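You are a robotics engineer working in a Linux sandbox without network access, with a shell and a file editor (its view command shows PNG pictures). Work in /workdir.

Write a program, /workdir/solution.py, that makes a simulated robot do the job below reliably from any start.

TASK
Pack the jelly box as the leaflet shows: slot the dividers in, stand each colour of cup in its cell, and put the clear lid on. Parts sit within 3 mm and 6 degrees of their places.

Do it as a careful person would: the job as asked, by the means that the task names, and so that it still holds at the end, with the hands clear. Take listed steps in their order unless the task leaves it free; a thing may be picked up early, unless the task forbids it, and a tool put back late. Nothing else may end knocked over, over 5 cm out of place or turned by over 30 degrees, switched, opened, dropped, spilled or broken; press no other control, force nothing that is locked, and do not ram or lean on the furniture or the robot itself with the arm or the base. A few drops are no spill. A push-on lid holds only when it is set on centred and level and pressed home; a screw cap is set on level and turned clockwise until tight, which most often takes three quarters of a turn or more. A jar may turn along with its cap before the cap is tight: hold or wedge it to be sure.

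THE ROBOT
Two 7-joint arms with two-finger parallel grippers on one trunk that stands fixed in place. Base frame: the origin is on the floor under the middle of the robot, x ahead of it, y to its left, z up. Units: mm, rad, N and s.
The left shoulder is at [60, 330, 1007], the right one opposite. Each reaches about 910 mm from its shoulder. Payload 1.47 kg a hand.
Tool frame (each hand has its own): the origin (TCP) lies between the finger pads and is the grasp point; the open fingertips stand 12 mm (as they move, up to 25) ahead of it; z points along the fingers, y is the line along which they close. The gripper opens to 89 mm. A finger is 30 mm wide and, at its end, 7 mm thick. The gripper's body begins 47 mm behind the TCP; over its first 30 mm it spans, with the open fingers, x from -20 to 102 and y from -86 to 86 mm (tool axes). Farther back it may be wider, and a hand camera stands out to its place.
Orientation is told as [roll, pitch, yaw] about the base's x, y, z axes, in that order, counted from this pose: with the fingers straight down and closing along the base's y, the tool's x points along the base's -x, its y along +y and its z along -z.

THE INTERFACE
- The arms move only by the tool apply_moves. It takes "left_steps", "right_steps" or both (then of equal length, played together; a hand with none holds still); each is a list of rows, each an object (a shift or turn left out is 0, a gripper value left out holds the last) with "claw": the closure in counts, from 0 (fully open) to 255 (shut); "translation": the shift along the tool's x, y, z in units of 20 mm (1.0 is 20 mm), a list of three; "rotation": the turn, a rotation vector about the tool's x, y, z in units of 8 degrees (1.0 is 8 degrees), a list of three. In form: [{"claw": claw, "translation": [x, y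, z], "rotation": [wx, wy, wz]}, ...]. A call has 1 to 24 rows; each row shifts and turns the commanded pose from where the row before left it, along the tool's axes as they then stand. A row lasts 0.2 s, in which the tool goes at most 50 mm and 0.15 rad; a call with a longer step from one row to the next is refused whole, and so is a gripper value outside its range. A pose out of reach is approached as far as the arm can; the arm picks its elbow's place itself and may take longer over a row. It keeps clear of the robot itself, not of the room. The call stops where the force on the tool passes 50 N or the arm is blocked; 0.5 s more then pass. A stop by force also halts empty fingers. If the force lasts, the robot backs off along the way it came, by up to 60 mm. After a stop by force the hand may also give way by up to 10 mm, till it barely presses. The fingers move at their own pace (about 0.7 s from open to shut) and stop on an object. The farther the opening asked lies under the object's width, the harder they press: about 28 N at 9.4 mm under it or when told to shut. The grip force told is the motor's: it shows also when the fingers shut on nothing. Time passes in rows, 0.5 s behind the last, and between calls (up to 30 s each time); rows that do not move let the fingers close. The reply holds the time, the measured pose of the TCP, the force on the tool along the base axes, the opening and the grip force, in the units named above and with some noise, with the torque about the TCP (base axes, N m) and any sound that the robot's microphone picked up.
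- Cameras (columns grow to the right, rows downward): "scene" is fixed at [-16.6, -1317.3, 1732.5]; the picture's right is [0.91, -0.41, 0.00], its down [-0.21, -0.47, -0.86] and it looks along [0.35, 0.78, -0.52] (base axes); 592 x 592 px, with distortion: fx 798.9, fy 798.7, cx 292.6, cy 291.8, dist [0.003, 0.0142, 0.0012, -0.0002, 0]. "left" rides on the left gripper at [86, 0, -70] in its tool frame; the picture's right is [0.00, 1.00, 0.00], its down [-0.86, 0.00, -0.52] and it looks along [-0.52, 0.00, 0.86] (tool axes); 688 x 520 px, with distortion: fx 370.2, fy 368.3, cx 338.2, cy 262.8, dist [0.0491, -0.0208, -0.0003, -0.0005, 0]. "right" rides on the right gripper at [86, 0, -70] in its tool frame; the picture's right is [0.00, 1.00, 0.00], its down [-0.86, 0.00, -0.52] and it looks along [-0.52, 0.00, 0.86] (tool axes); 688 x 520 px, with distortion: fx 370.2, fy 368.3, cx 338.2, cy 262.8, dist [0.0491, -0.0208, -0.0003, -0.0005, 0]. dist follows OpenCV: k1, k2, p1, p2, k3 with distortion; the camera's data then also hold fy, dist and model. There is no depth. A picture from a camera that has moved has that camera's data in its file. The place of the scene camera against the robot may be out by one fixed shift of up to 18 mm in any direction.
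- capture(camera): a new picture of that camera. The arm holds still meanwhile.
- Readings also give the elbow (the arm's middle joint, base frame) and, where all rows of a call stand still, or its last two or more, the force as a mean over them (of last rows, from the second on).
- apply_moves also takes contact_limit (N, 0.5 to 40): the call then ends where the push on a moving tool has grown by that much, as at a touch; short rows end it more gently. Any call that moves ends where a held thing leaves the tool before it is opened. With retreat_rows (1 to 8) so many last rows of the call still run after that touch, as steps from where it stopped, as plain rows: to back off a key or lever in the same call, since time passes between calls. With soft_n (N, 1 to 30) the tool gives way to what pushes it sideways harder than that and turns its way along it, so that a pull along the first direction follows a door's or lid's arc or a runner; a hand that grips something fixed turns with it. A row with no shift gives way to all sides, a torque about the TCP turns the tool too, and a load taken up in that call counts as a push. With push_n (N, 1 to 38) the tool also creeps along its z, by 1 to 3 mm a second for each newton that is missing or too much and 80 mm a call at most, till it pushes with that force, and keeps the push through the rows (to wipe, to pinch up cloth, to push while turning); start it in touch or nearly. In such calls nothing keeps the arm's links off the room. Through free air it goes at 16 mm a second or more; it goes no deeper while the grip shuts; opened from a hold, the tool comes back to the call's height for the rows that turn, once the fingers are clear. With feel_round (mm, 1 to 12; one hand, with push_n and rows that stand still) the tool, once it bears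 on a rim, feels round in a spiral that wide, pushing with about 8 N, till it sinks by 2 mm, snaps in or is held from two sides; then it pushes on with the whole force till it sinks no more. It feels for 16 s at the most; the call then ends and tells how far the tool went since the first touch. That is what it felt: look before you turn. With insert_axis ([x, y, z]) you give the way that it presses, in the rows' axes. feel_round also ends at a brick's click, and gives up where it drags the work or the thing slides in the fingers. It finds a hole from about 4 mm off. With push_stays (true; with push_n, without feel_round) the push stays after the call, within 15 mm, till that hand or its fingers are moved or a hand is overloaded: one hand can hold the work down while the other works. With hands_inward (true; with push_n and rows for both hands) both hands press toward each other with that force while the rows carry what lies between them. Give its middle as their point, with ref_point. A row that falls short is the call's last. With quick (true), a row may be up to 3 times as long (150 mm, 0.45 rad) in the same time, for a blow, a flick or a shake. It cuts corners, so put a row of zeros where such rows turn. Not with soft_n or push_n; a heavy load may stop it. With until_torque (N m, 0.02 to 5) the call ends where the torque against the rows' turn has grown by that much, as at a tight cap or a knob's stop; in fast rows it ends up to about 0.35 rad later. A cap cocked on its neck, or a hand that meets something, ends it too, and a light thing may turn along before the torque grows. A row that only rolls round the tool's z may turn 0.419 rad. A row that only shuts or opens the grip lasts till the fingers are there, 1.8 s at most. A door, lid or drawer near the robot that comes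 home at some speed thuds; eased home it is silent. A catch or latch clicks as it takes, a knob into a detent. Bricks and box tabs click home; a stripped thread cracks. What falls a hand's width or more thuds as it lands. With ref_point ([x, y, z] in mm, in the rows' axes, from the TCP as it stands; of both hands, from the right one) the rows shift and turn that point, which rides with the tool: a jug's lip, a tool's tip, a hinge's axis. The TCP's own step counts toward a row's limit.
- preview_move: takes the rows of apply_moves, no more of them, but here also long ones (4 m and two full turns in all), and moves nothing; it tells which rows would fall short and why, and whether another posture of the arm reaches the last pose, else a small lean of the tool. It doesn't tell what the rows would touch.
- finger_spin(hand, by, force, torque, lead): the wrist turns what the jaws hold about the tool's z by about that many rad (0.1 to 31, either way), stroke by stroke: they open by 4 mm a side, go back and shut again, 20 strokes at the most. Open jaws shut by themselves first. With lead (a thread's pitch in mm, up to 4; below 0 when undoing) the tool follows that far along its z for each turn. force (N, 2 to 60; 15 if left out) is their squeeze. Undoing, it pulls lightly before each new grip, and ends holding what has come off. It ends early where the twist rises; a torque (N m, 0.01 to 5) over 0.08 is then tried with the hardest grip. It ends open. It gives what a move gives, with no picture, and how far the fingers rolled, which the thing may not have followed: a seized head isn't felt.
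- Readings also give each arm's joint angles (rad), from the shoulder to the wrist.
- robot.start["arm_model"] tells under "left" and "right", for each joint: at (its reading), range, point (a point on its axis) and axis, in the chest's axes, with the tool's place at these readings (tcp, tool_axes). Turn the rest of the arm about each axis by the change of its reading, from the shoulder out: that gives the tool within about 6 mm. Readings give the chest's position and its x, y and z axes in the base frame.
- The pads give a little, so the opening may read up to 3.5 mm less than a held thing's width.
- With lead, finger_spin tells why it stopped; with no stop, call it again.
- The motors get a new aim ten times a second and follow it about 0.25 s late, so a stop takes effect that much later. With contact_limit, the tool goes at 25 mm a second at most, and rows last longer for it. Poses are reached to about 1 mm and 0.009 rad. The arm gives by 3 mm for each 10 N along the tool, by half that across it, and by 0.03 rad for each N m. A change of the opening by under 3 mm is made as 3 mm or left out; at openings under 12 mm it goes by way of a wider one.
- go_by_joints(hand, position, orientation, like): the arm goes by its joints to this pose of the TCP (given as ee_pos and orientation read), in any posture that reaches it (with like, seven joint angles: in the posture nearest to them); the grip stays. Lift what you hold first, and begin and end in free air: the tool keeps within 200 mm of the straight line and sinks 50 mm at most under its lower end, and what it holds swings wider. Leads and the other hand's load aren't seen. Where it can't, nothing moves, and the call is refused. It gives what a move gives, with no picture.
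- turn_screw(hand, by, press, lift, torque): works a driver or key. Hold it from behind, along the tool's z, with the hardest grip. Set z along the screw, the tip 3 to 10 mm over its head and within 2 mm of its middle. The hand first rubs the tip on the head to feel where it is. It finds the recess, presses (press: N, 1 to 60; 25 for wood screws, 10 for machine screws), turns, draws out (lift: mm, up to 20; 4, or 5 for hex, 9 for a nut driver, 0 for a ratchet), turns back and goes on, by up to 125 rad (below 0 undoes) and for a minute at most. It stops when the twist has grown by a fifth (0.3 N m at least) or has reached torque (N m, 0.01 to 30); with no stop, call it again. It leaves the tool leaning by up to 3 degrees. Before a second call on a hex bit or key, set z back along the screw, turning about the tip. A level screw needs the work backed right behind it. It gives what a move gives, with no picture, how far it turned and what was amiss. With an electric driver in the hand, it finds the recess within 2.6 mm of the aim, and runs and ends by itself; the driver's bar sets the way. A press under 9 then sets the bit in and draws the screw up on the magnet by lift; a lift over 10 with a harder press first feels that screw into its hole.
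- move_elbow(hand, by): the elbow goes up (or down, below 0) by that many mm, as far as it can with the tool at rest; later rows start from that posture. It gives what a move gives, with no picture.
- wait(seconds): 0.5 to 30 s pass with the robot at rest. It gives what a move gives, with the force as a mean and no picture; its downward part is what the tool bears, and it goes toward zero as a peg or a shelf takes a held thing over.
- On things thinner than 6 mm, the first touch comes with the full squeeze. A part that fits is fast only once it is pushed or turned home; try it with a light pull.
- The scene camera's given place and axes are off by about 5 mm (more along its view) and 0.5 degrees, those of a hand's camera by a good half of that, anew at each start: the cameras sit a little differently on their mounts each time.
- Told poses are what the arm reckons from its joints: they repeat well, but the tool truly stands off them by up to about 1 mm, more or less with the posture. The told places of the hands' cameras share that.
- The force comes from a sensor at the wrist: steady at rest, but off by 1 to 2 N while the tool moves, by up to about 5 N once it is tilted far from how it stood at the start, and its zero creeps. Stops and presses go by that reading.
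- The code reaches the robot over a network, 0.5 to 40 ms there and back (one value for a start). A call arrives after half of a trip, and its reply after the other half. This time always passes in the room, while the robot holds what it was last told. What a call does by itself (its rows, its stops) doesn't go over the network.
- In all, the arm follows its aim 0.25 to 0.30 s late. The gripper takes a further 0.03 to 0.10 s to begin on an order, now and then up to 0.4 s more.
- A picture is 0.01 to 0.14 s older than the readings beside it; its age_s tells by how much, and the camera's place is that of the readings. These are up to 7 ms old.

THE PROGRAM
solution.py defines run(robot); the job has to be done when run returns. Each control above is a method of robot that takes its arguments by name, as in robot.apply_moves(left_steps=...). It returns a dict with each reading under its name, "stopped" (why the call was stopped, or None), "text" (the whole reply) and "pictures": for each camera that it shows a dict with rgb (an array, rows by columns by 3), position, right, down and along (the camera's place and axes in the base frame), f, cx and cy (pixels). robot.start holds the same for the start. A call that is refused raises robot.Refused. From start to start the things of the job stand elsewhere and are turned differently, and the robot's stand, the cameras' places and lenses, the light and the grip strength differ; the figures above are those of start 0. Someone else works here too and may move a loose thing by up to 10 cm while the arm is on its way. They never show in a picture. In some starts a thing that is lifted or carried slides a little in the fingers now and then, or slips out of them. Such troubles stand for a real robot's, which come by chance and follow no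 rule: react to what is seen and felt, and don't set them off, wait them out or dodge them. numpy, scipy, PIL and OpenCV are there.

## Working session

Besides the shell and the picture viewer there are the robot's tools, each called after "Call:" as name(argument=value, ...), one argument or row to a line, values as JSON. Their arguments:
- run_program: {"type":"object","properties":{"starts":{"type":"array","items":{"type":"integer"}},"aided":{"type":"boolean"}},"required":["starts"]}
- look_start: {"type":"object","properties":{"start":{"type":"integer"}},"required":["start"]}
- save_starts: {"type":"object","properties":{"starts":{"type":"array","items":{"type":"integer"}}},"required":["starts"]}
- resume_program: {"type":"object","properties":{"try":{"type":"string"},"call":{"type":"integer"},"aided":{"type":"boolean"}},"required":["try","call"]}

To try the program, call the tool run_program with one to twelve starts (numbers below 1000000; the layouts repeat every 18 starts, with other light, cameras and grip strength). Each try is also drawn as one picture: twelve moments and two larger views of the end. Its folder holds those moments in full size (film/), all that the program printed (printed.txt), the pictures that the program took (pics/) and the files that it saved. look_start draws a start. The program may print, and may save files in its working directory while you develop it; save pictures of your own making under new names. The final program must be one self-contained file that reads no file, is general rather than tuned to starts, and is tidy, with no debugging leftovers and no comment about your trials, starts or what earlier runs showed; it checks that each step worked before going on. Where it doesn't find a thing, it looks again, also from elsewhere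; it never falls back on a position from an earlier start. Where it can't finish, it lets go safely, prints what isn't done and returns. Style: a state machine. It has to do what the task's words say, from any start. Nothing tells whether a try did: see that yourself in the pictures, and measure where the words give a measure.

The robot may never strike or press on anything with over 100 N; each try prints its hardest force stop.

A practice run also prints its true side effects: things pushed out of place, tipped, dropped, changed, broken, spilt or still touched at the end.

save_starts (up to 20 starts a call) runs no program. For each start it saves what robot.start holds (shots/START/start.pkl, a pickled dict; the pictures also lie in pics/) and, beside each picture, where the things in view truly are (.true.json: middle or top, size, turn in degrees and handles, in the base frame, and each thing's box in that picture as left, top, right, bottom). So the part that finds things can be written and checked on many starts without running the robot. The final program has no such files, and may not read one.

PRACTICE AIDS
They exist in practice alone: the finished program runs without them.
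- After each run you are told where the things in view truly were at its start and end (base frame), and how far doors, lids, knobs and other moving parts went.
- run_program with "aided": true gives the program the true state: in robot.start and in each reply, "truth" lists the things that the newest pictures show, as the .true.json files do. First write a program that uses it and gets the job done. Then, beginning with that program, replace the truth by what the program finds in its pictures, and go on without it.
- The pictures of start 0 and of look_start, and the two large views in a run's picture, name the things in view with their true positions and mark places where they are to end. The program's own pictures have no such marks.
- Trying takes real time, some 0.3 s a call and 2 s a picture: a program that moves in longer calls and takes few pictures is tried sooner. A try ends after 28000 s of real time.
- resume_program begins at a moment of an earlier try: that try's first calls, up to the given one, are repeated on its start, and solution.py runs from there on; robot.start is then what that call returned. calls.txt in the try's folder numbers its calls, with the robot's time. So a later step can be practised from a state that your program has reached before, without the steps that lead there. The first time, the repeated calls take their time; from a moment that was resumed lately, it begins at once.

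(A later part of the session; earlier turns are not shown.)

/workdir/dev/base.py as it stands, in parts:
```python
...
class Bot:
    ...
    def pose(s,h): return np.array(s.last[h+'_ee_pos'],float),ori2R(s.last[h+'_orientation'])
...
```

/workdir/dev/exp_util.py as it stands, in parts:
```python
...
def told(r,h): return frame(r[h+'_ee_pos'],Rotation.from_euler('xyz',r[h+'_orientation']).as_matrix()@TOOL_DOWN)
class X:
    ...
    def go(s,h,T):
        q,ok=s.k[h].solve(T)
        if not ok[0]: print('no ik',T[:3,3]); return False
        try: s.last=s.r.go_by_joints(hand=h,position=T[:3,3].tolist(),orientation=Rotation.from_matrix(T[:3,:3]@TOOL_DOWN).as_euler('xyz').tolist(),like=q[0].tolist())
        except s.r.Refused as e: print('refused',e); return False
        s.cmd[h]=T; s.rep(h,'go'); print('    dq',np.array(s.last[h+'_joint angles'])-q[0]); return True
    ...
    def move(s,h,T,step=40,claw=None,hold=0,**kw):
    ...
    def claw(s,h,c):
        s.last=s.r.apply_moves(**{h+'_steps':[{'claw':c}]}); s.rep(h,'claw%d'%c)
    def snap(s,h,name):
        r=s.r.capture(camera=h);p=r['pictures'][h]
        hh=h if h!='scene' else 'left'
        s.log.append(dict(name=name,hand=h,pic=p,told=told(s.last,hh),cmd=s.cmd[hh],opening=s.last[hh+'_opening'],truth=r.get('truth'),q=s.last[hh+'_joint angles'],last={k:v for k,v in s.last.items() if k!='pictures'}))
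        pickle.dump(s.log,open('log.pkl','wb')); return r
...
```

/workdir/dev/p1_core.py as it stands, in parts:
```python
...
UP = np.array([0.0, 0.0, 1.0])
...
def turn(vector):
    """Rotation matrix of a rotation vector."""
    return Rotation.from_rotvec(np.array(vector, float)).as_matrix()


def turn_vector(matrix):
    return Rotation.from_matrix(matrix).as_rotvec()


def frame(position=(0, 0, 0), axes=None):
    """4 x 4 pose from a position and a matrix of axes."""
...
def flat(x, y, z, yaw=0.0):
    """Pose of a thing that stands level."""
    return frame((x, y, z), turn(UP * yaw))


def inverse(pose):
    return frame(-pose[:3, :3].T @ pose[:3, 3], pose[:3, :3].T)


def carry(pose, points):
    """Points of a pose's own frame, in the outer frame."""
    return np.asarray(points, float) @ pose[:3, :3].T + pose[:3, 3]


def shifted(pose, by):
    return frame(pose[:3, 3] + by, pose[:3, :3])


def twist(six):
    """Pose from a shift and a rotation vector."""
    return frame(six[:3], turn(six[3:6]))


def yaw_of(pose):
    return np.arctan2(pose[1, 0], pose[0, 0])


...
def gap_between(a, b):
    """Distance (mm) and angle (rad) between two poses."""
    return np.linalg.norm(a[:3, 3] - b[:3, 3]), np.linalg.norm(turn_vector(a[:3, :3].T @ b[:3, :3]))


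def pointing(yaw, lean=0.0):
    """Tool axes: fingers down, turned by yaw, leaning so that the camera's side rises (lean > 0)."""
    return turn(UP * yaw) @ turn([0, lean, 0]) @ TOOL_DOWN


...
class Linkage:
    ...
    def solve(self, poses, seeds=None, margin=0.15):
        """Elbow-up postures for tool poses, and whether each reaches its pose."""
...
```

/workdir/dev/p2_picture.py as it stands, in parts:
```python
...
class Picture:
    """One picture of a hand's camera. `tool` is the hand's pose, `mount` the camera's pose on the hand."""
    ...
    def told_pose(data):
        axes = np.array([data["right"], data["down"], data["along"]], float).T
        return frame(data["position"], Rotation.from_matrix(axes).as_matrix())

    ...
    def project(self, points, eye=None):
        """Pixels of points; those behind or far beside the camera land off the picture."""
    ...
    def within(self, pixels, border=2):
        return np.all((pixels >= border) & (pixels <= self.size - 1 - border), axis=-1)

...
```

View /workdir/tmp/m.png

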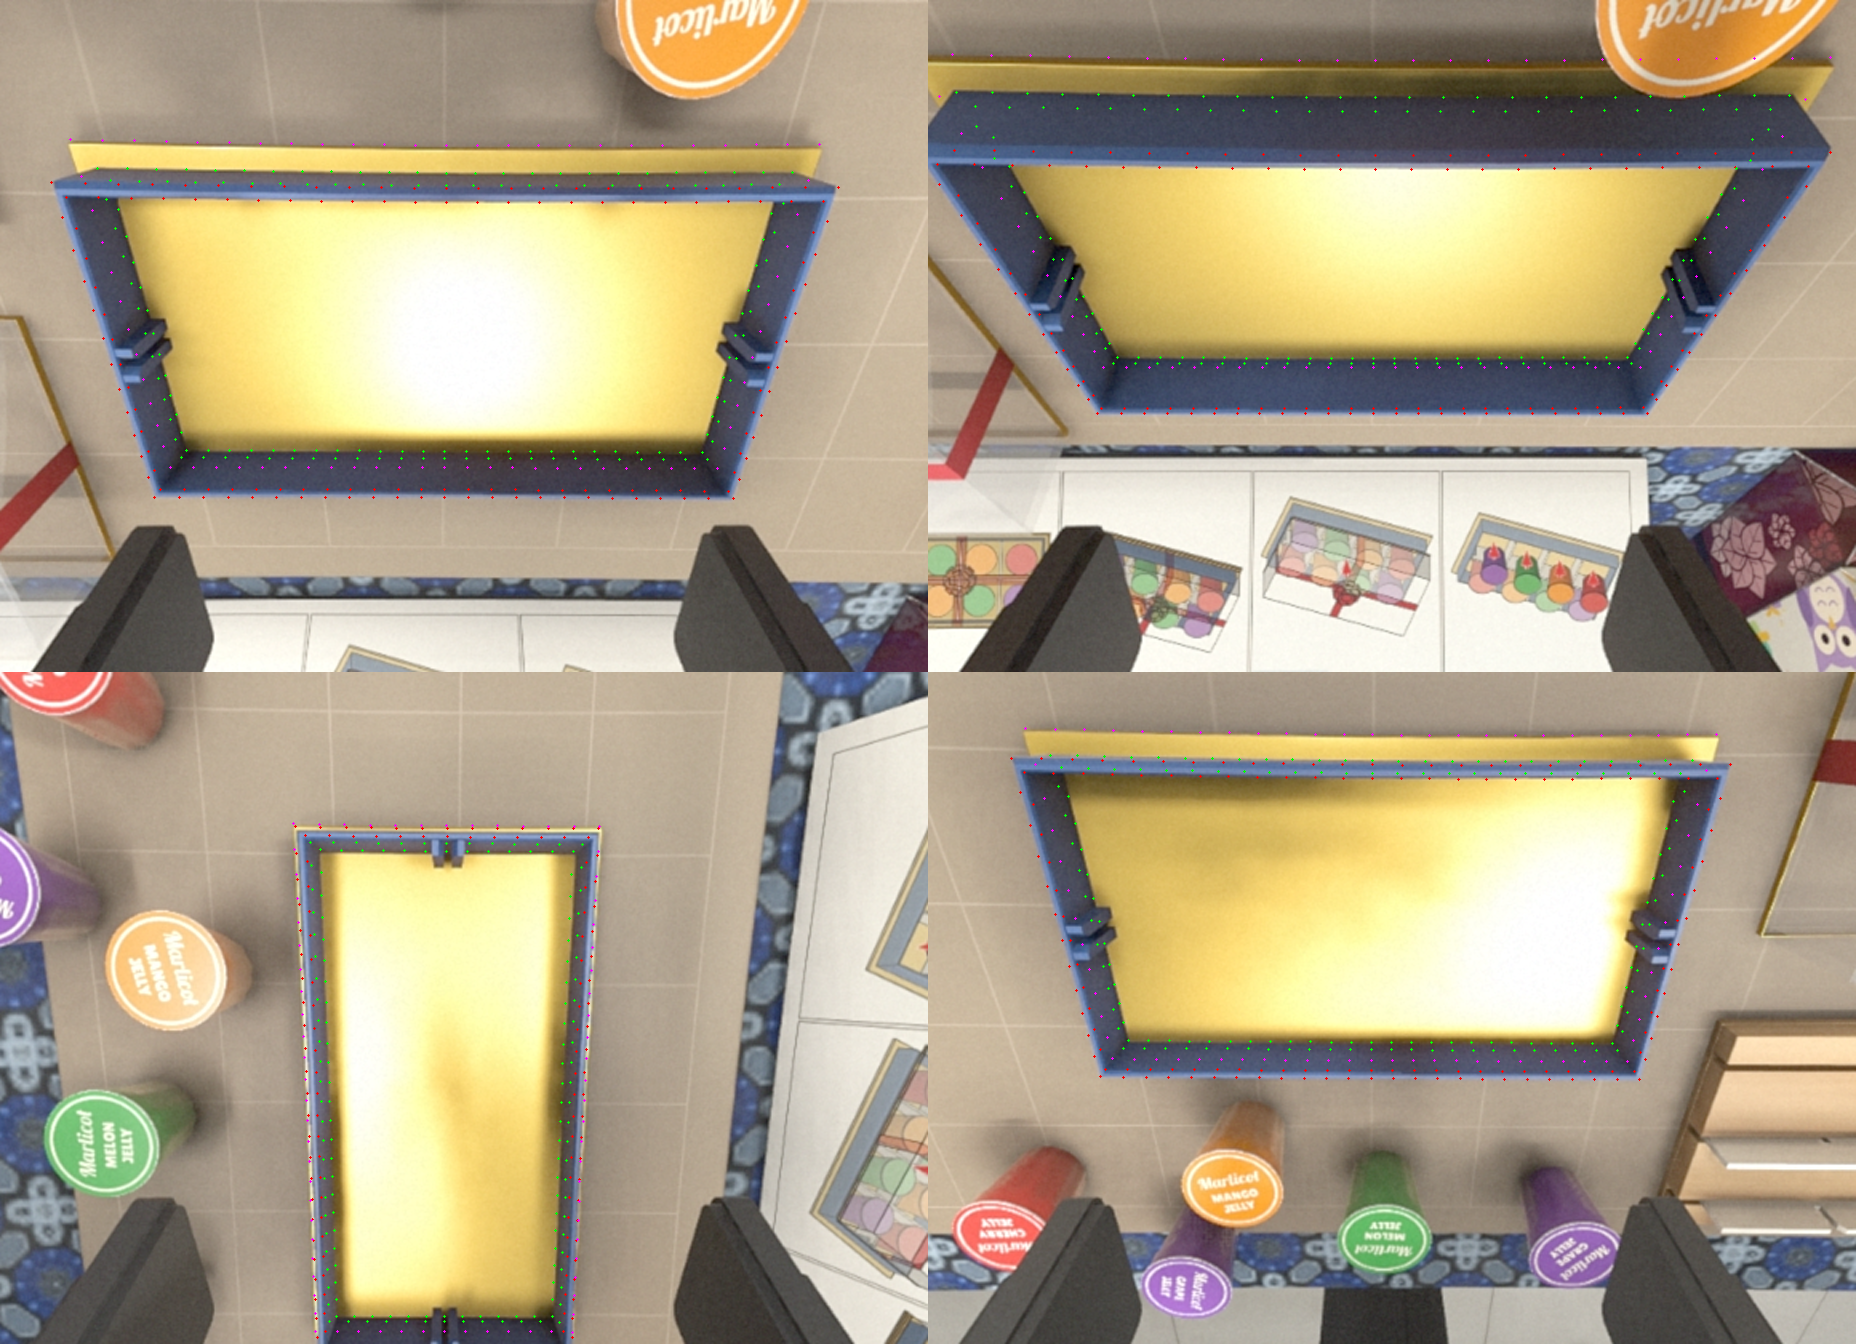

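```bash
cd /workdir; cat > dev/p3_fit.py <<'E'


# ---------------------------------------------------------------- fitting outlines to pictures

def block(x, y, z, pose=None):
    """A solid block from its three spans: (pose of its middle, half sizes)."""
    spans = np.array([x, y, z], float)
    return (np.eye(4) if pose is None else pose) @ frame(spans.mean(1)), np.abs(spans[:, 1] - spans[:, 0]) / 2


def placed(pose, blocks):
    return [(pose @ middle, half) for middle, half in blocks]


def behind(blocks, eye, points, through=False):
    """Which points are hidden from the eye by a block (through: or have one behind them)."""
    hit = np.zeros(len(points), bool)
    for middle, half in blocks:
        back = inverse(middle)
        start = carry(back, eye)
        way = carry(back, points) - start
        way[np.abs(way) < 1e-9] = 1e-9
        one, two = (-half - start) / way, (half - start) / way
        enter, leave = np.minimum(one, two).max(1), np.maximum(one, two).min(1)
        hit |= (enter < leave) & (leave > 0) & (through | (enter < 0.995))
    return hit


def block_outline(blocks, eye, spacing=4.0):
    """Points, tangents and outward directions along the common silhouette of some blocks."""
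    points, tangents, outward = [], [], []
    for middle, half in blocks:
        local = carry(inverse(middle), eye)
        for along in range(3):
            i, j = (along + 1) % 3, (along + 2) % 3
            count = max(2, int(2 * half[along] / spacing))
            for si, sj in ((1, 1), (1, -1), (-1, 1), (-1, -1)):
                if (si * local[i] > half[i]) == (sj * local[j] > half[j]):
                    continue
                edge, out = np.zeros((count, 3)), np.zeros(3)
                edge[:, along] = ((np.arange(count) + 0.5) / count * 2 - 1) * half[along]
                edge[:, i], edge[:, j], out[i], out[j] = si * half[i], sj * half[j], si, sj
                points.append(carry(middle, edge))
                tangents.append(np.tile(middle[:3, along], (count, 1)))
                outward.append(np.tile(middle[:3, :3] @ out, (count, 1)))
    points, tangents, outward = np.vstack(points), np.vstack(tangents), np.vstack(outward)
    aside = np.cross(points - eye, tangents)
    aside *= (np.sign(np.sum(aside * outward, 1)) / (np.linalg.norm(aside, axis=1) + 1e-9))[:, None]
    free = ~behind(blocks, eye, points + 0.1 * aside, True) & ~behind(blocks, eye, points + 1.5 * aside, True)
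    return points[free], tangents[free], aside[free]


def ratio(colours, upper, lower):
    """Logarithm of the ratio of two colour channels: it stays the same in light and shade."""
    return np.log((colours[..., upper] + 12.0) / (colours[..., lower] + 12.0))


def find_edges(picture, points, tangents, outward, cue, reach):
    """Looks across each outline point for the fall of the cue. Gives pixels, normals, seen and found."""
    pixels = picture.project(points)
    normals = (picture.project(points + 0.2 * tangents) - pixels)[:, ::-1] * [1, -1]
    normals /= np.linalg.norm(normals, axis=1, keepdims=True) + 1e-9
    normals *= np.sign(np.sum(normals * (picture.project(points + 0.2 * outward) - pixels), 1))[:, None]
    seen = picture.within(pixels, 5)

    def profile(offsets):
        return picture.colours(pixels[:, None] + normals[:, None] * offsets[..., None])

    steps = np.arange(-reach - 1.5, reach + 1.6, 0.5)
    values = cue(profile(np.tile(steps, (len(pixels), 1))))
    fall = values[:, :-6] - values[:, 6:]
    best = (fall * (1 - 0.4 * (steps[3:-3] / reach) ** 2)).argmax(1)
    found = seen & (fall[np.arange(len(best)), best] > 0.12)
    offset = steps[3:-3][best]
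    for _ in range(2):
        colours = profile(offset[:, None] + np.linspace(-2, 2, 9))
        step = colours[:, 0] - colours[:, -1]
        share = np.einsum("nkc,nc->nk", colours - colours[:, -1:], step) / (np.sum(step * step, 1)[:, None] + 1e-6)
        offset = offset + np.clip((share.sum(1) - 4.5) / 2, -1, 1)
    return pixels + normals * offset[:, None], normals, seen, found


class Fit:
    """A fitted pose, with the number of outline points in view and the share that lie on an edge."""

    def __init__(self, pose, seen=0, share=0.0):
        self.pose, self.seen, self.share = pose, seen, share

    def good(self, share=0.6, seen=30):
        return self.share >= share and self.seen >= seen


def fit_outline(pictures, outline, cue, pose, slack, reaches, hiding=(), mount_slack=None):
    """Moves a pose till its outline lies on the pictures' edges.

    slack: how far each of the six freedoms may plausibly be off (mm, degrees; 0 holds it).
    mount_slack: the same for the camera's mount, which is then corrected in the pictures."""
    slack = np.r_[slack, np.zeros(6) if mount_slack is None else mount_slack, 1.0].astype(float)
    slack[[3, 4, 5, 9, 10, 11]] *= np.pi / 180
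    free = np.flatnonzero(slack)
    mounts = [picture.mount for picture in pictures]
    state = np.zeros(13)

    def misses(values, matches):
        now, tweak = pose @ twist(values), twist(values[6:])
        return np.concatenate([
            np.sum((picture.project(carry(now, points), picture.tool @ mount @ tweak) - pixels) * normals, 1)
            for picture, mount, (points, pixels, normals) in zip(pictures, mounts, matches)]) + values[12]

    for reach in reaches:
        now, matches, seen = pose @ twist(state), [], 0
        for picture in pictures:
            eye = picture.eye[:3, 3]
            points, tangents, outward = outline(carry(inverse(now), eye))
            covers = list(hiding) + placed(picture.tool, finger_blocks(picture.opening, 1.0 + reach / 4))
            clear = ~behind(covers, eye, carry(now, points))
            if not clear.any():
                matches.append((np.zeros((0, 3)), np.zeros((0, 2)), np.zeros((0, 2))))
                continue
            points, axes = points[clear], now[:3, :3].T
            pixels, normals, in_view, found = find_edges(
                picture, carry(now, points), tangents[clear] @ axes, outward[clear] @ axes, cue, reach)
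            matches.append((points[found], pixels[found], normals[found]))
            seen += int(in_view.sum())
        miss = misses(state, matches)
        if len(miss) < 8:
            return Fit(now, seen)
        slopes = np.stack([(misses(state + 1e-3 * slack * (np.arange(13) == k), matches) - miss) * 1e3 for k in free], 1)
        change = np.zeros(len(free))
        for scale in np.geomspace(reach / 2, max(reach / 8, 0.4), 6):
            weights = 1 / (1 + ((miss + slopes @ change) / scale) ** 2) ** 2 / (3 * scale) ** 2
            normal = slopes.T @ (slopes * weights[:, None]) + np.eye(len(free))
            change = -np.linalg.solve(normal, slopes.T @ (weights * miss) + state[free] / slack[free])
        state[free] += change * slack[free]
        for picture, mount in zip(pictures, mounts):
            picture.mount = mount @ twist(state[6:])
    result = Fit(pose @ twist(state), seen, np.sum(np.abs(misses(state, matches)) < 1.2) / max(seen, 1))
    result.state = state; result.matches = matches; result.miss = misses(state, matches)  # DEV
    return result


# ---------------------------------------------------------------- the hand's shape

def tip_reach(opening):
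    """How far the fingertips stand ahead of the TCP: they swing forward as they close."""
    return np.sqrt(55.0 ** 2 - (opening / 2 - 9.0) ** 2) - 30.0


def finger_blocks(opening, grow=0.0):
    tip, inner = tip_reach(opening), opening / 2
    blocks = []
    for side in (-1, 1):
        blocks.append(block((-15 - grow, 15 + grow), (side * (inner - grow), side * (inner + 7 + grow)),
                            (tip - 40, tip + grow)))
        blocks.append(block((-15 - grow, 15 + grow), (side * (inner - grow), side * (inner + 14 + grow)),
                            (tip - 52, tip - 18 + grow)))
        blocks.append(block((-19 - grow, 19 + grow), (side * min(inner, 10), side * (max(inner, 25) + 30 + grow)),
                            (-70, tip - 44 + grow)))
    return blocks
E
cat > dev/load.py <<'E'
import glob as _g
for _f in sorted(_g.glob('/workdir/dev/p[0-9]*.py'))+['/workdir/dev/exp_util.py']: exec(compile(open(_f).read(),_f,'exec'))
def meanpose(M): return frame(np.mean([m[:3,3] for m in M],0),Rotation.from_matrix([m[:3,:3] for m in M]).mean().as_matrix())
def draw(p,sets,scale=1.5,crop=None,gamma=0.75):
    im=(255*(p.rgb[...,::-1]/255.)**gamma).astype(np.uint8); o=np.zeros(2)
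    if crop: im=im[crop[1]:crop[3],crop[0]:crop[2]];o=np.array(crop[:2])
    im=cv2.resize(im,None,fx=scale,fy=scale,interpolation=cv2.INTER_CUBIC)
    for P,c in sets:
        P=np.asarray(P); uv=p.project(P) if P.shape[-1]==3 else P
        for u in (uv-o+.5)*scale-.5:
            if abs(u).max()<1e4: cv2.circle(im,(int(round(u[0])),int(round(u[1]))),1 if scale>=1.5 else 0,c,-1)
    return im
def sheet(tiles,cols,name='/workdir/tmp/m.png'):
    h=max(t.shape[0] for t in tiles);w=max(t.shape[1] for t in tiles);W=np.zeros((h*((len(tiles)+cols-1)//cols),w*cols,3),np.uint8)
    for k,t in enumerate(tiles): W[k//cols*h:k//cols*h+t.shape[0],k%cols*w:k%cols*w+t.shape[1]]=t
    cv2.imwrite(name,W)
E
cat > tmp/a.py <<'E'
exec(open('/workdir/dev/load.py').read())
import sys,time
L=pickle.load(open(sys.argv[1]+'/log.pkl','rb'))
tr=[t for t in L[0]['truth'] if 'box base' in t['name']][0]
def walls(g):
    ao,bo,ai,bi,zf,zt=g
    return [block((s*ai,s*ao),(-bo,bo),(zf,zt)) for s in (-1,1)]+[block((-ao,ao),(s*bi,s*bo),(zf,zt)) for s in (-1,1)]
ribs=[block((s*94,s*102),(-8,8),(2,30)) for s in (-1,1)]
def mk(g):
    W=walls(g)
    def f(eye):
        P,D,N=block_outline(W,eye); k=~behind(ribs,eye,P+N*1.5,True)|(P[:,2]>20)&(np.abs(P[:,0])>g[2]+1); return P[k],D[k],N[k]
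    return f
cue=lambda c:np.clip(ratio(c,2,0),-0.4,0.5)
g=np.array([104,53,102,51,2,30.])
for mode in ('cam','told'):
 for h in ('right','left'):
    E=[l for l in L if l['hand']==h and l['name']=='box']
    M0=meanpose([inverse(l['told'])@Picture.told_pose(l['pic']) for l in E])
    pics=[Picture(l['pic'],Picture.told_pose(l['pic'])@inverse(M0) if mode=='cam' else l['told'],M0,89) for l in E]
    B=flat(tr['centre'][0],tr['centre'][1],769,np.radians(tr['yaw']));t=time.time()
    for it in range(4):
        F=fit_outline(pics,mk(g),cue,B,[5,5,5,.2,.2,3],(16,12,8,4,3) if it==0 else (3,3),mount_slack=[4,4,4,1,1,1]);B=F.pose
        # joint update of geometry
        from scipy.optimize import least_squares
        def res(x):
            out=[];G=g+np.r_[x[:5],0]
            for p,(P,px,n) in zip(pics,F.matches):
                Q=P.copy()
                for ax,k in ((0,0),(1,1),(0,2),(1,3)):
                    m=np.abs(np.abs(P[:,ax])-g[k])<1e-6;Q[m,ax]=np.sign(P[m,ax])*G[k]
                Q[np.abs(P[:,2]-g[4])<1e-6,2]=G[4]
                out.append(np.sum((p.project(carry(B@twist(x[5:11]*[1,1,1,0,0,.01]),Q),p.eye@twist(x[11:17]*[1,1,1,.01,.01,.01]))-px)*n,1)+x[17])
            return np.concatenate(out)
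        x=least_squares(res,np.zeros(18),loss='cauchy',f_scale=.5,max_nfev=6).x; g=g+np.r_[x[:5],0]
    print(mode,h,'M',pics[0].mount[:3,3],np.degrees(turn_vector(pics[0].mount[:3,:3]@M0[:3,:3].T)),'B',B[:3,3],np.degrees(yaw_of(B)),np.degrees(B[:2,2]),'g',g,'bloat',x[17],F.share,np.median(abs(F.miss)))
    V=[]
    for p in pics:
        f=fit_outline([p],mk(g),cue,B,[5,5,5,0,0,3],(4,3,3)); V.append(np.r_[f.pose[:3,3]-B[:3,3],np.degrees(f.state[5]),f.state[12],f.share,np.median(abs(f.miss))])
    print(np.array(V).std(0),np.array(V).mean(0))
    if mode=='cam': print(np.array(V)[:,:4].T.round(2))
    pickle.dump((pics[0].mount,B,M0),open(f'tmp/cal_{mode}_{h}.pkl','wb'))
E
time python3 tmp/a.py runs/004_start0
```

```text
cam right M [ 83.366   0.297 -68.013] [-0.145 -0.461  0.196] B [628.351  16.881 768.792] -90.57495905741997 [-0.039 -0.261] g [104.363  53.392 100.826  49.748   5.457  30.   ] bloat -0.6831895991689574 0.9331103678929766 0.29812816155328487
[0.166 0.369 0.25  0.047 0.154 0.027 0.036] [-0.015  0.145 -0.063  0.01  -0.674  0.971  0.18 ]
[[-0.03 -0.27 -0.25 -0.06  0.03  0.16  0.28 -0.12  0.05  0.04  0.03 -0.24  0.19]
 [-0.13  0.93  0.13  0.03  0.04 -0.14 -0.59  0.05 -0.05  0.23  0.33  0.7   0.34]
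 [-0.24  0.04  0.58 -0.01  0.04 -0.06 -0.34  0.22 -0.1  -0.37 -0.04 -0.2  -0.33]
 [ 0.03  0.08  0.09 -0.03 -0.   -0.03 -0.05  0.04 -0.03 -0.05 -0.01  0.01  0.07]]
cam left M [ 90.939   0.73  -73.397] [-0.094  0.407  0.528] B [627.589  17.209 767.365] -90.2410832930778 [-0.08  -0.014] g [104.746  53.486 101.266  49.975   5.507  30.   ] bloat -0.5853953886671971 0.8983914209115281 0.29700731434461247
[0.118 0.358 0.256 0.098 0.161 0.039 0.034] [-0.034  0.002  0.023  0.017 -0.527  0.932  0.2  ]
[[-0.09 -0.02 -0.26  0.05 -0.08 -0.14  0.07  0.11 -0.18  0.03  0.16  0.02 -0.11]
 [ 0.28 -0.09 -0.81 -0.07  0.1   0.08  0.12 -0.09  0.13 -0.03  0.12  0.78 -0.49]
 [ 0.29  0.06  0.13 -0.14  0.28  0.15  0.13 -0.31 -0.49 -0.37  0.36  0.05  0.14]
 [ 0.07  0.09  0.3  -0.04 -0.1   0.02 -0.03  0.   -0.03 -0.08  0.02  0.04 -0.04]]
told right M [ 83.731   0.144 -66.547] [-0.212 -0.484  0.374] B [628.487  16.508 766.766] -90.76546668149895 [ 0.003 -0.158] g [104.78   53.582 101.146  49.897   5.435  30.   ] bloat -0.6978741573811769 0.9463143254520167 0.3262984335685214
[0.139 0.34  0.202 0.074 0.155 0.028 0.037] [ 0.035  0.078 -0.179  0.009 -0.694  0.97   0.182]
told left M [ 91.356   0.805 -72.983] [-0.075  0.254  0.513] B [627.848  16.617 767.533] -90.215071431192 [-0.085  0.059] g [104.619  53.443 101.16   49.904   5.375  30.   ] bloat -0.6176676437710213 0.9168677929739877 0.29208137671690515
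[0.087 0.249 0.189 0.07  0.155 0.034 0.031] [-0.023  0.11   0.02   0.018 -0.59   0.937  0.191]
real	0m11.979s
user	0m16.539s
sys	0m0.403s
```

```bash
cd /workdir; cat > tmp/b.py <<'E'
exec(open('/workdir/dev/load.py').read())
tiles=[]
for i,h,plane in ((14,'right','xz'),(6,'right','xz'),(12,'left','xz'),(9,'left','xz')):
    d=pickle.load(open(f'shots/{i}/start.pkl','rb'));c=d['pictures']['scene']
    p=Picture(c,Picture.told_pose(c),np.eye(4),0);T=told(d,h)
    u,v=np.meshgrid(np.arange(-110,150,.5),np.arange(-280,40,.5))
    im=p.colours(p.project(carry(T,np.stack([u,u*0,v],-1))),p.rgb)[...,::-1].copy()
    im=(255*(im/255.)**.6).astype(np.uint8)
    for a in range(-100,150,20):
        for b in range(-280,40,20): cv2.circle(im,(2*(a+110),2*(b+280)),3 if a==0 or b%100==0 else 1,(0,0,255),-1)
    print(i,carry(inverse(T),c['position']))
    tiles.append(im)
sheet(tiles,4)
L=pickle.load(open('runs/003_start0/snap_claw_128.pkl','rb'))
E
python3 tmp/b.py
```

```text
14 [  13.78  -636.579 -288.7  ]
6 [ 244.9 -598.7 -115.2]
12 [  32.7  433.7 -475. ]
9 [  61.17   585.725 -372.629]
```

View /workdir/tmp/m.png

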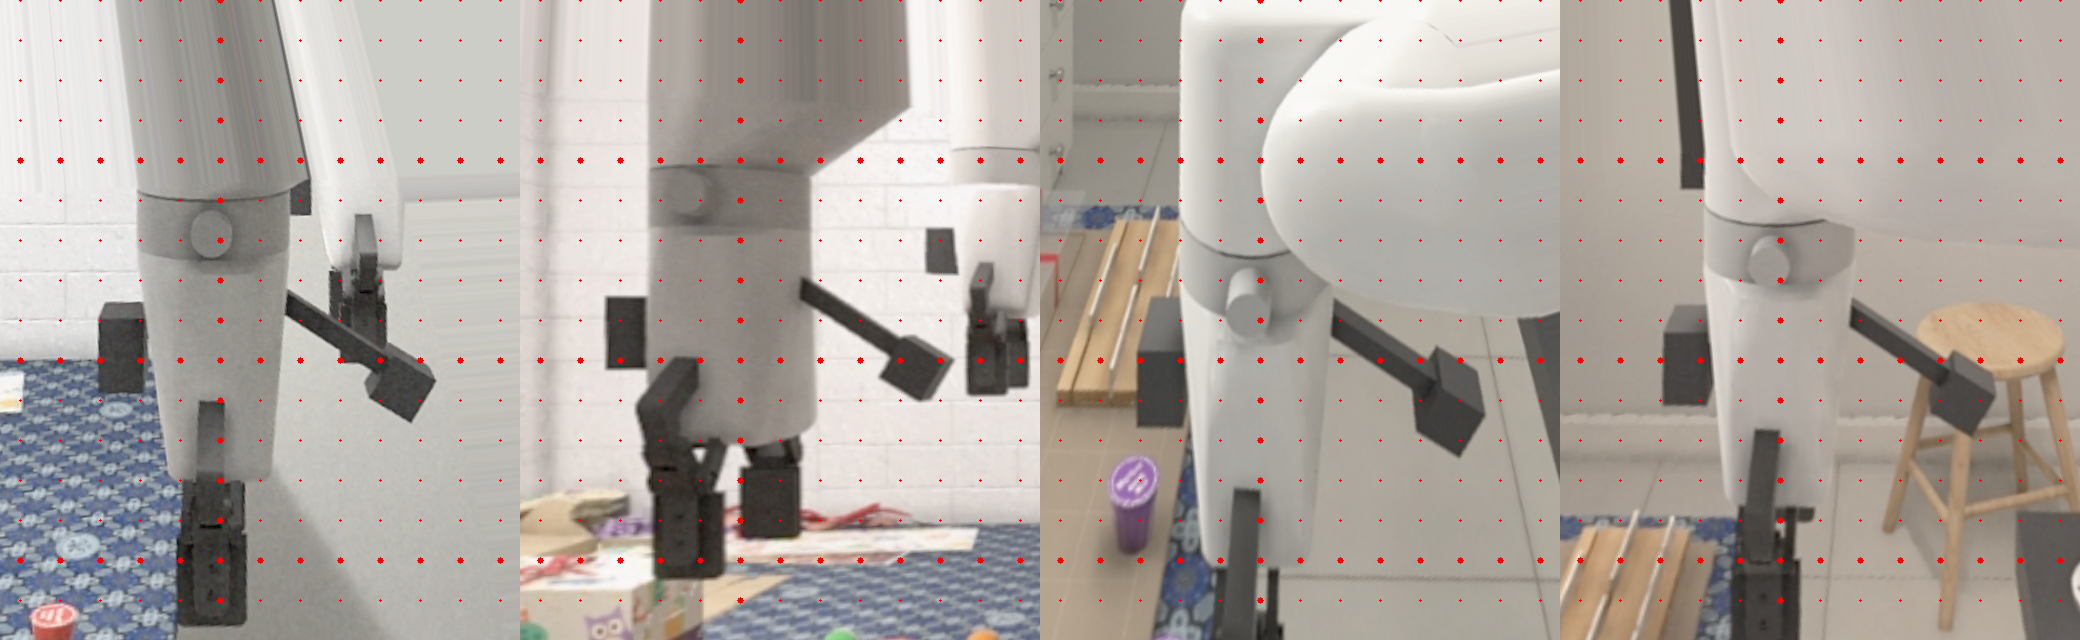

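```bash
cd /workdir; cat > tmp/e2.py <<'E'
def claw_for(w): return int(np.clip(round((88.9-w)/0.3500),0,255))
def run(robot):
    x=X(robot); rad=np.radians;h='right'
    x.go('left',frame((330,520,1080),pointing(rad(-40))))
    B=flat(628.4,16.5,769,rad(-90.45))
    def settle(T):
        x.move(h,T,hold=1)
        aim=T
        for i in range(3):
            M=told(x.last,h);d,a=gap_between(M,T)
            if d<0.35 and a<0.0025: break
            aim=frame(aim[:3,3]+0.7*(T[:3,3]-M[:3,3]),turn(0.7*turn_vector(T[:3,:3]@M[:3,:3].T))@aim[:3,:3])
            x.move(h,aim,hold=1)
        M=told(x.last,h);print('  settled',M[:3,3]-T[:3,3],turn_vector(M[:3,:3]@T[:3,:3].T))
    def divider(D,G,off,tag):
        H=frame((off,0,30-15+24.5),pointing(0))
        T=D@H
        x.go(h,shifted(T,UP*80)); x.claw(h,claw_for(24)); x.snap(h,tag+'_above')
        settle(shifted(T,UP*30)); x.snap(h,tag+'_near')
        x.move(h,shifted(x.cmd[h],-UP*30),contact_limit=5); x.claw(h,255); x.snap(h,tag+'_grip')
        x.move(h,shifted(T,UP*20),step=5); x.move(h,shifted(T,UP*70),step=20); x.snap(h,tag+'_lifted')
        T=G@H
        x.go(h,shifted(T,UP*75)); x.snap(h,tag+'_over')
        settle(shifted(T,UP*36)); x.snap(h,tag+'_mouth')
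        for k in range(8):
            x.move(h,shifted(x.cmd[h],-UP*5),step=2.5,contact_limit=10,hold=2); print('   tq',x.last[h+'_wrist_torque'],[l for l in x.last['text'].split('\n') if 'sound' in l or 'hear' in l])
            if x.last['stopped']: break
        x.snap(h,tag+'_in')
        x.claw(h,claw_for(16)); x.move(h,shifted(x.cmd[h],UP*60),step=15); x.snap(h,tag+'_done')
    divider(flat(501,-238,774,rad(-90)),B@flat(0,0,5),-25,'long')
    for k,(a,b) in enumerate(((537,-178),(573,-238),(536,-298))):
        divider(flat(a,b,774,rad(-90)),B@flat((0,-50.5,50.5)[k],0,5,rad(90)),25,'short%d'%k)
    x.go(h,frame((628,16,900),pointing(0)));x.claw(h,0);x.snap(h,'grid')
    # cup
    T=frame((495,-72,815-11+24),pointing(0)); x.go(h,shifted(T,UP*70));x.claw(h,claw_for(55));x.snap(h,'cup_above')
    x.move(h,T,step=15)
    for w in (42,38,35,32): x.claw(h,claw_for(w))
    x.move(h,shifted(T,UP*70),step=15);x.snap(h,'cup_lifted')
    T=B@frame((75.75,-25.25,5+46-11+24),pointing(rad(0)))
    x.go(h,shifted(T,UP*70));x.snap(h,'cup_over')
    x.move(h,shifted(T,UP*8),step=15);x.move(h,shifted(T,-UP*6),step=2,contact_limit=3);x.snap(h,'cup_in')
    x.claw(h,claw_for(44));x.move(h,shifted(T,UP*70),step=15);x.snap(h,'cup_done')
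    # lid
    T=frame((680,-238.5,829+3+24),pointing(0)); x.go(h,shifted(T,UP*70));x.claw(h,claw_for(65));x.snap(h,'lid_above')
    x.move(h,shifted(T,UP*20),step=15);x.move(h,shifted(T,-UP*12),step=2,contact_limit=3);x.snap(h,'lid_touch')
    x.move(h,shifted(T,UP*0),step=3)
    for w in (50,46,42,38,34,30,26,22,18): 
        x.claw(h,claw_for(w))
        if x.last[h+'_finger_force']>24: break
    x.move(h,shifted(T,UP*80),step=10,hold=3);x.snap(h,'lid_lifted')
    T=B@frame((0,0,5+63+24),pointing(rad(90)))
    x.go(h,shifted(T,UP*75));x.snap(h,'lid_over')
    settle(shifted(T,UP*36));x.snap(h,'lid_mouth')
    for k in range(9):
        x.move(h,shifted(x.cmd[h],-UP*5),step=2.5,contact_limit=10,hold=2)
        if x.last['stopped']: break
    x.snap(h,'lid_in');x.claw(h,claw_for(65));x.move(h,shifted(T,UP*70),step=15);x.snap(h,'lid_done')
E
cat dev/p1_core.py dev/exp_util.py tmp/e2.py > solution.py
```

```text
(no output)
```

Call:
run_program(
  starts=[0],
  aided=true,
)

```text
start 0: the program ran to its end; ended at 200 s after 188 calls; force stops 0; side effects: none; picture: runs/005_start0/film.png
truly, at the start (base frame, mm): blue gift box base middle [628.0, 16.0, 784.0], turned -90.0 degrees; long divider middle [501.0, -238.0, 789.0], turned -90.0 degrees; short divider middle [537.0, -178.0, 789.0], turned -90.0 degrees; short divider middle [536.0, -298.0, 789.0], turned -90.0 degrees; short divider middle [573.0, -238.0, 789.0], turned -90.0 degrees; red jelly cup middle [507.0, 169.0, 792.0], turned 91.0 degrees; orange jelly cup middle [533.0, 72.0, 792.0], turned -79.0 degrees; green jelly cup middle [689.0, 328.0, 792.0], turned -157.0 degrees; purple jelly cup middle [475.0, 99.0, 792.0], turned 167.0 degrees; red jelly cup middle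 [480.0, 286.0, 792.0], turned 165.0 degrees; orange jelly cup middle [689.0, 257.0, 792.0], turned -146.0 degrees; green jelly cup middle [505.0, 11.0, 792.0], turned 88.0 degrees; purple jelly cup middle [495.0, -72.0, 792.0], turned 140.0 degrees; clear lid middle [680.0, -239.0, 808.0], turned -90.0 degrees; divider holder middle [537.0, -238.0, 777.0], turned -90.0 degrees; brown work board middle [608.0, 17.0, 764.0], turned -90.0 degrees
truly, at the end (base frame, mm): blue gift box base middle [628.0, 17.0, 784.0], turned -91.0 degrees; long divider middle [628.0, 17.0, 788.0], turned -91.0 degrees; short divider middle [628.0, 17.0, 788.0], turned -1.0 degrees; short divider middle [628.0, -33.0, 788.0], turned -1.0 degrees; short divider middle [629.0, 67.0, 788.0], turned -1.0 degrees; red jelly cup middle [507.0, 169.0, 792.0], turned 91.0 degrees; orange jelly cup middle [533.0, 72.0, 792.0], turned -79.0 degrees; green jelly cup middle [689.0, 328.0, 792.0], turned -157.0 degrees; purple jelly cup middle [475.0, 99.0, 792.0], turned 167.0 degrees; red jelly cup middle [480.0, 286.0, 792.0], turned 165.0 degrees; orange jelly cup middle [689.0, 257.0, 792.0], turned -146.0 degrees; green jelly cup middle [505.0, 11.0, 792.0], turned 88.0 degrees; purple jelly cup middle [601.0, -59.0, 796.0], turned 50.0 degrees; clear lid middle [628.0, 17.0, 812.0], turned -91.0 degrees; brown work board middle [608.0, 17.0, 764.0], turned -90.0 degrees; leaflet middle [867.0, -48.0, 893.0], turned -90.0 degrees
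02  0.002] F [0.2, 0.1, -0.1] o 42.3 0.0 t 172.0 
claw145 right [ 680.  -238.5  856. ] err [ 0.1 -0.5  0.3] [0.    0.    0.002] F [0.1, 0.0, 0.7] o 40.0 17.6 t 173.1 
claw157 right [ 680.  -238.5  856. ] err [ 0.1 -0.5  0.3] [0.    0.    0.002] F [0.3, 0.0, 0.0] o 40.0 17.0 t 173.8 
claw168 right [ 680.  -238.5  856. ] err [ 0.  -0.5  0.3] [0.    0.    0.002] F [0.1, 0.0, 0.2] o 40.0 27.4 t 175.1 
mv right [ 680.  -238.5  936. ] err [ 0.3 -0.1 -0.2] [0.    0.    0.002] F [0.1, 0.1, -0.8] o 40.0 27.7 t 177.8 
go right [628.4  16.5 936. ] err [ 0.5 -1.6 -0.3] [ 0.002 -0.002 -0.001] F [-0.2, 0.0, -0.5] o 40.0 28.0 t 180.1 
    dq [ 0.005 -0.005 -0.01   0.011  0.009 -0.009 -0.006]
mv right [628.4  16.5 897. ] err [0.1 0.1 0.3] [ 0.002 -0.002 -0.001] F [0.1, 0.2, -0.5] o 40.0 27.2 t 181.9 
mv right [628.33  16.43 896.79] err [ 0.17 -0.03  0.21] [ 0.003 -0.003 -0.002] F [-0.2, 0.1, -0.7] o 40.0 27.0 t 182.9 
mv right [628.26  16.5  896.79] err [0.34 0.   0.11] [-0.002 -0.001 -0.003] F [-0.2, -0.1, -0.8] o 40.0 26.9 t 183.8 
mv right [628.12  16.5  896.86] err [ 0.18  0.   -0.56] [ 0.001 -0.003 -0.004] F [-0.1, 0.1, -0.2] o 40.0 26.8 t 184.7 
  settled [-0.1  0.  -0.7] [ 0.002 -0.002 -0.001]
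mv right [628.12  16.5  891.86] err [ 0.58 -0.1   0.24] [ 0.001 -0.003 -0.004] F [0.0, 0.0, -0.6] o 40.0 27.2 t 186.2 
mv right [628.12  16.5  886.86] err [0.48 0.   0.14] [ 0.001 -0.003 -0.004] F [0.4, 0.0, -0.4] o 40.0 27.7 t 187.5 
mv right [628.12  16.5  881.86] err [ 0.38 -0.2   0.04] [ 0.001 -0.003 -0.004] F [0.4, 0.2, -0.4] o 40.0 26.7 t 188.9 
mv right [628.12  16.5  876.86] err [ 0.08  0.   -0.46] [ 0.001 -0.003 -0.004] F [0.0, 0.0, -0.6] o 40.0 27.5 t 190.2 
mv right [628.12  16.5  871.86] err [0.08 0.   0.04] [ 0.001 -0.003 -0.004] F [0.1, 0.1, -0.3] o 40.0 27.3 t 191.5 
mv right [628.12  16.5  866.86] err [ 0.18  0.2  -0.26] [ 0.001 -0.003 -0.004] F [0.2, 0.0, -0.9] o 40.0 27.5 t 192.9 
mv right [628.12  16.5  861.86] err [-0.02 -0.2  -0.36] [ 0.001 -0.003 -0.004] F [-0.1, -0.2, -0.4] o 40.0 27.5 t 194.2 
mv right [628.12  16.5  856.86] err [0.68 0.6  3.54] [-0.001 -0.005 -0.004] F [-0.3, -0.3, 3.5] o 40.0 27.5 t 195.6 
mv right [628.12  16.5  851.86] err [0.68 0.6  8.54] [-0.001 -0.008 -0.004] F [-1.2, -0.9, 9.4] o 40.0 27.5 t 196.9 
claw68 right [628.12  16.5  851.86] err [0.38 0.5  8.54] [-0.001 -0.008 -0.005] F [0.2, 0.2, -0.2] o 65.5 0.1 t 198.3 
mv right [628.4  16.5 931. ] err [-0.4  0.1  0.1] [ 0.005  0.002 -0.003] F [-0.1, -0.2, -0.7] o 65.5 0.0 t 200.1
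```

```bash
cd /workdir; grep -v 'dq\|^go' runs/005_start0/printed.txt | sed 's/right //; s/  */ /g' | awk 'NR<=34 || /stop|touch|claw|settled|sound/' | cut -c1-170 | head -75;  cat > tmp/b.py <<'E'
exec(open('/workdir/dev/load.py').read())
import sys
L={l['name']:l for l in pickle.load(open(sys.argv[1]+'/log.pkl','rb'))}
T=[]
for n in sys.argv[3:]:
    im=L[n]['pic']['rgb'][...,::-1].copy(); cv2.putText(im,n,(3,14),0,.5,(0,255,255),1); T.append(im)
sheet(T,int(sys.argv[2]))
E
cp tmp/b.py dev/show.py; python3 dev/show.py runs/005_start0 3 long_near long_mouth long_done short0_above short1_mouth short1_lifted cup_lifted cup_in lid_mouth
```

```text
claw185 [ 501. -213. 893.5] err [ 0.1 0.5 -0.4] [-0.002 0.004 0.002] F [-0.1, 0.3, -0.1] o 24.9 0.1 t 8.9 
mv [ 501. -213. 843.5] err [-0.1 -0.3 -0.4] [-0.002 0.004 0.002] F [-0.3, 0.4, -0.1] o 24.9 0.2 t 10.1 
mv [ 501.07 -212.79 843.78] err [ 0.13 0.49 -0.48] [-0.003 0.007 0.003] F [0.0, 0.2, -0.1] o 24.9 0.0 t 11.0 
mv [ 500.93 -213.28 843.92] err [-0.23 -0.32 0.28] [-0.001 -0.003 0.004] F [-0.3, 0.4, 0.1] o 24.9 0.1 t 12.0 
mv [ 501.14 -212.86 843.43] err [ 0.16 0.26 -0.03] [ 0.004 -0.001 -0.003] F [-0.2, 0.1, 0.1] o 24.9 0.0 t 12.9 
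 settled [ 0.3 0.4 -0.1] [ 0.005 -0. -0.007]
mv [ 501.14 -212.86 813.43] err [-0.24 -0.44 0.07] [ 0.004 -0.001 -0.005] F [-0.2, 0.0, 0.1] o 24.9 0.0 t 14.7 
claw255 [ 501.14 -212.86 813.43] err [-0.24 -0.44 -0.03] [ 0.004 -0.001 -0.005] F [-0.3, 0.2, 0.3] o 2.3 25.0 t 15.8 
mv [ 501. -213. 833.5] err [ 0.6 0.2 -0.2] [-0.002 0.003 0.002] F [-0.2, 0.2, -0.1] o 2.3 24.5 t 17.4 
mv [ 501. -213. 883.5] err [0. 0. 0.] [-0.002 0.001 0.002] F [-0.2, 0.0, -0.4] o 2.3 24.1 t 18.5 
mv [628.596 41.499 849.5 ] err [-1.196 -0.599 -1.8 ] [-0.005 0. -0.001] F [-0.3, 0.2, -0.9] o 2.3 24.8 t 21.6 
mv [629.434 41.919 850.76 ] err [-0.134 -0.319 -0.06 ] [-0.001 0. -0. ] F [0.0, 0.3, -0.1] o 2.3 24.3 t 22.5 
mv [628.941 41.848 849.92 ] err [ 0.259 -0.248 -0.02 ] [-0. 0. -0.002] F [-0.2, 0.1, 0.1] o 2.3 24.5 t 23.5 
mv [628.519 41.778 849.64 ] err [0.081 0.122 0.26 ] [ 0.001 -0.002 -0.003] F [-0.2, 0.1, -0.1] o 2.3 24.6 t 24.4 
 settled [0.004 0.401 0.4 ] [ 0.002 -0.002 -0.001]
mv [628.519 41.778 844.64 ] err [0.081 0.122 0.06 ] [ 0.001 -0.002 -0.003] F [-0.2, 0.2, -0.1] o 2.3 24.8 t 25.8 
 tq [-0.03, -0.02, -0.01] []
mv [628.519 41.778 839.64 ] err [ 0.081 -0.078 -0.24 ] [ 0.001 -0. -0.003] F [0.0, -0.1, 0.2] o 2.3 24.1 t 27.1 
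 tq [0.02, 0.01, 0.0] []
mv [628.519 41.778 834.64 ] err [ 0.181 0.022 -0.24 ] [ 0.001 -0. -0.003] F [-0.2, 0.2, 0.0] o 2.3 24.9 t 28.4 
 tq [-0.04, -0.02, 0.0] []
mv [628.519 41.778 829.64 ] err [ 0.081 0.022 -0.34 ] [ 0.001 -0.002 -0.003] F [-0.3, 0.3, 0.3] o 2.3 25.2 t 29.8 
 tq [-0.04, -0.03, 0.0] []
mv [628.519 41.778 824.64 ] err [ 0.281 0.022 -0.04 ] [ 0.001 -0.002 -0.003] F [-0.2, 0.0, 0.0] o 2.3 24.8 t 31.1 
 tq [0.0, -0.02, -0.01] []
mv [628.519 41.778 819.64 ] err [-0.019 -0.078 0.36 ] [ 0.001 -0.002 -0.003] F [0.0, -0.1, 0.2] o 2.3 24.4 t 32.5 
 tq [0.02, 0.01, 0.0] []
mv [628.519 41.778 814.64 ] err [ 0.181 -0.078 0.16 ] [ 0.001 -0.002 -0.003] F [-0.4, -0.3, 0.1] o 2.3 24.7 t 33.8 
 tq [0.03, -0.07, 0.0] []
mv [628.519 41.778 809.64 ] err [0.881 0.322 2.46 ] [ 0.004 -0.003 -0.001] F [-1.5, -1.8, 4.9] o 2.3 24.8 t 35.1 
 tq [0.24, 0.03, 0.09] []
claw208 [628.519 41.778 809.64 ] err [0.681 0.122 2.26 ] [ 0.006 -0.002 -0.001] F [-0.1, 0.0, 0.2] o 15.9 0.1 t 36.5 
mv [628.519 41.778 869.64 ] err [-0.019 0.222 0.36 ] [-0.003 0.002 -0.001] F [0.0, 0.2, 0.0] o 15.9 0.0 t 37.9 
claw185 [ 537. -203. 893.5] err [ 0.2 -0.2 0.2] [-0.002 -0.002 0.002] F [-0.1, 0.1, 0.0] o 24.1 0.0 t 42.2 
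 settled [-0.6 0.4 0.1] [ 0. 0.002 -0.003]
claw255 [ 536.58 -202.93 813.57] err [ 0.32 0.03 -0.07] [-0.001 0.002 0.001] F [0.0, 0.2, -0.1] o 2.3 24.8 t 49.0 
 settled [-0.099 0.096 0.1 ] [ 0.002 -0.004 -0.002]
claw208 [653.468 16.101 809.5 ] err [ 0.132 -0.601 -0.5 ] [ 0.002 -0.003 -0.002] F [0.1, 0.2, 0.0] o 15.9 0.0 t 69.6 
claw185 [ 573. -263. 893.5] err [-0.1 -0.5 0.1] [-0. -0.003 -0. ] F [0.1, 0.2, 0.4] o 24.1 0.2 t 74.0 
 settled [0.3 1. 0.3] [ 0. 0.002 -0. ]
claw255 [ 572.93 -262.44 813.71] err [-0.13 0.14 -0.31] [-0.003 -0.003 -0.001] F [0.2, 0.1, 0.5] o 2.3 24.7 t 80.9 
 settled [-0.096 -0.502 -0.1 ] [ 0.002 -0.003 0.001]
claw208 [654.347 65.686 809.29 ] err [-0.247 0.714 -0.09 ] [ 0.001 -0.003 0.004] F [0.0, 0.1, 0.3] o 15.9 0.0 t 101.7 
claw185 [ 536. -323. 893.5] err [ 0.2 -0.3 -0.1] [ 0.003 0.001 -0.001] F [0.1, 0.4, 0.1] o 24.1 0.1 t 106.5 
 settled [-0.1 -0.3 0. ] [ 0.003 0.002 -0.002]
claw255 [ 535.93 -323.21 813.5 ] err [ 0.57 0.21 -0.4 ] [ 0.001 0.002 -0.001] F [0.6, -0.4, -0.1] o 2.3 24.7 t 113.4 
 settled [ 0.397 -0.005 0.1 ] [ 0.007 0.005 -0.002]
claw208 [653.078 -34.184 809.29 ] err [0.322 0.384 2.51 ] [ 0.003 -0.003 -0. ] F [-0.2, 0.0, 0.1] o 15.9 0.1 t 134.5 
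claw0 [628. 16. 900.] err [ 0.4 -0.3 0. ] [-0.002 0.004 -0.002] F [-0.1, 0.1, 0.0] o 88.7 0.0 t 139.7 
claw97 [495. -72. 898.] err [0.1 0. 0.3] [ 0.002 -0.002 -0.002] F [-0.1, 0.1, 0.1] o 54.8 0.1 t 142.6 
claw134 [495. -72. 828.] err [ 0. -0.3 0.1] [ 0.002 -0.002 -0.003] F [-0.1, 0.1, -0.4] o 41.5 0.1 t 145.2 
claw145 [495. -72. 828.] err [ 0. -0.3 0.1] [ 0.002 -0.002 -0.003] F [0.0, -0.2, -0.1] o 38.9 0.1 t 146.5 
claw154 [495. -72. 828.] err [ 0. -0.3 0.2] [ 0.002 -0.002 -0.003] F [0.0, 0.0, 0.1] o 36.8 4.1 t 147.7 
claw163 [495. -72. 828.] err [ 0. -0.3 0.3] [ 0.002 -0.002 -0.003] F [-0.2, 0.0, -0.1] o 36.5 9.2 t 148.7 
mv [602.556 -59.049 827. ] err [0.044 0.149 5.3 ] [-0. -0.002 0.001] F [0.2, 0.1, 0.2] o 36.5 9.4 t 156.2 stopped in row 6 (right hand): the force on the tool changed by 
claw128 [602.6 -58.9 832.3] err [ 0. 0. -0.1] [0. 0. 0.] F [-0.1, 0.2, 0.0] o 44.4 0.1 t 157.2 
claw68 [ 680. -238.5 926. ] err [-0.1 -0.2 0.1] [-0. 0.002 0.002] F [-0.2, 0.1, -0.1] o 65.5 0.0 t 162.5 
claw111 [ 680. -238.5 856. ] err [ 0. -0.4 -0.2] [-0. 0.002 0.002] F [0.1, -0.2, -0.4] o 50.5 0.1 t 170.1 
claw123 [ 680. -238.5 856. ] err [ 0. -0.4 -0.2] [-0. 0.002 0.002] F [0.0, -0.1, -0.4] o 46.4 0.1 t 171.0 
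claw134 [ 680. -238.5 856. ] err [-0.1 -0.5 0.4] [-0. 0.002 0.002] F [0.2, 0.1, -0.1] o 42.3 0.0 t 172.0 
claw145 [ 680. -238.5 856. ] err [ 0.1 -0.5 0.3] [0. 0. 0.002] F [0.1, 0.0, 0.7] o 40.0 17.6 t 173.1 
claw157 [ 680. -238.5 856. ] err [ 0.1 -0.5 0.3] [0. 0. 0.002] F [0.3, 0.0, 0.0] o 40.0 17.0 t 173.8 
claw168 [ 680. -238.5 856. ] err [ 0. -0.5 0.3] [0. 0. 0.002] F [0.1, 0.0, 0.2] o 40.0 27.4 t 175.1 
 settled [-0.1 0. -0.7] [ 0.002 -0.002 -0.001]
claw68 [628.12 16.5 851.86] err [0.38 0.5 8.54] [-0.001 -0.008 -0.005] F [0.2, 0.2, -0.2] o 65.5 0.1 t 198.3 
```

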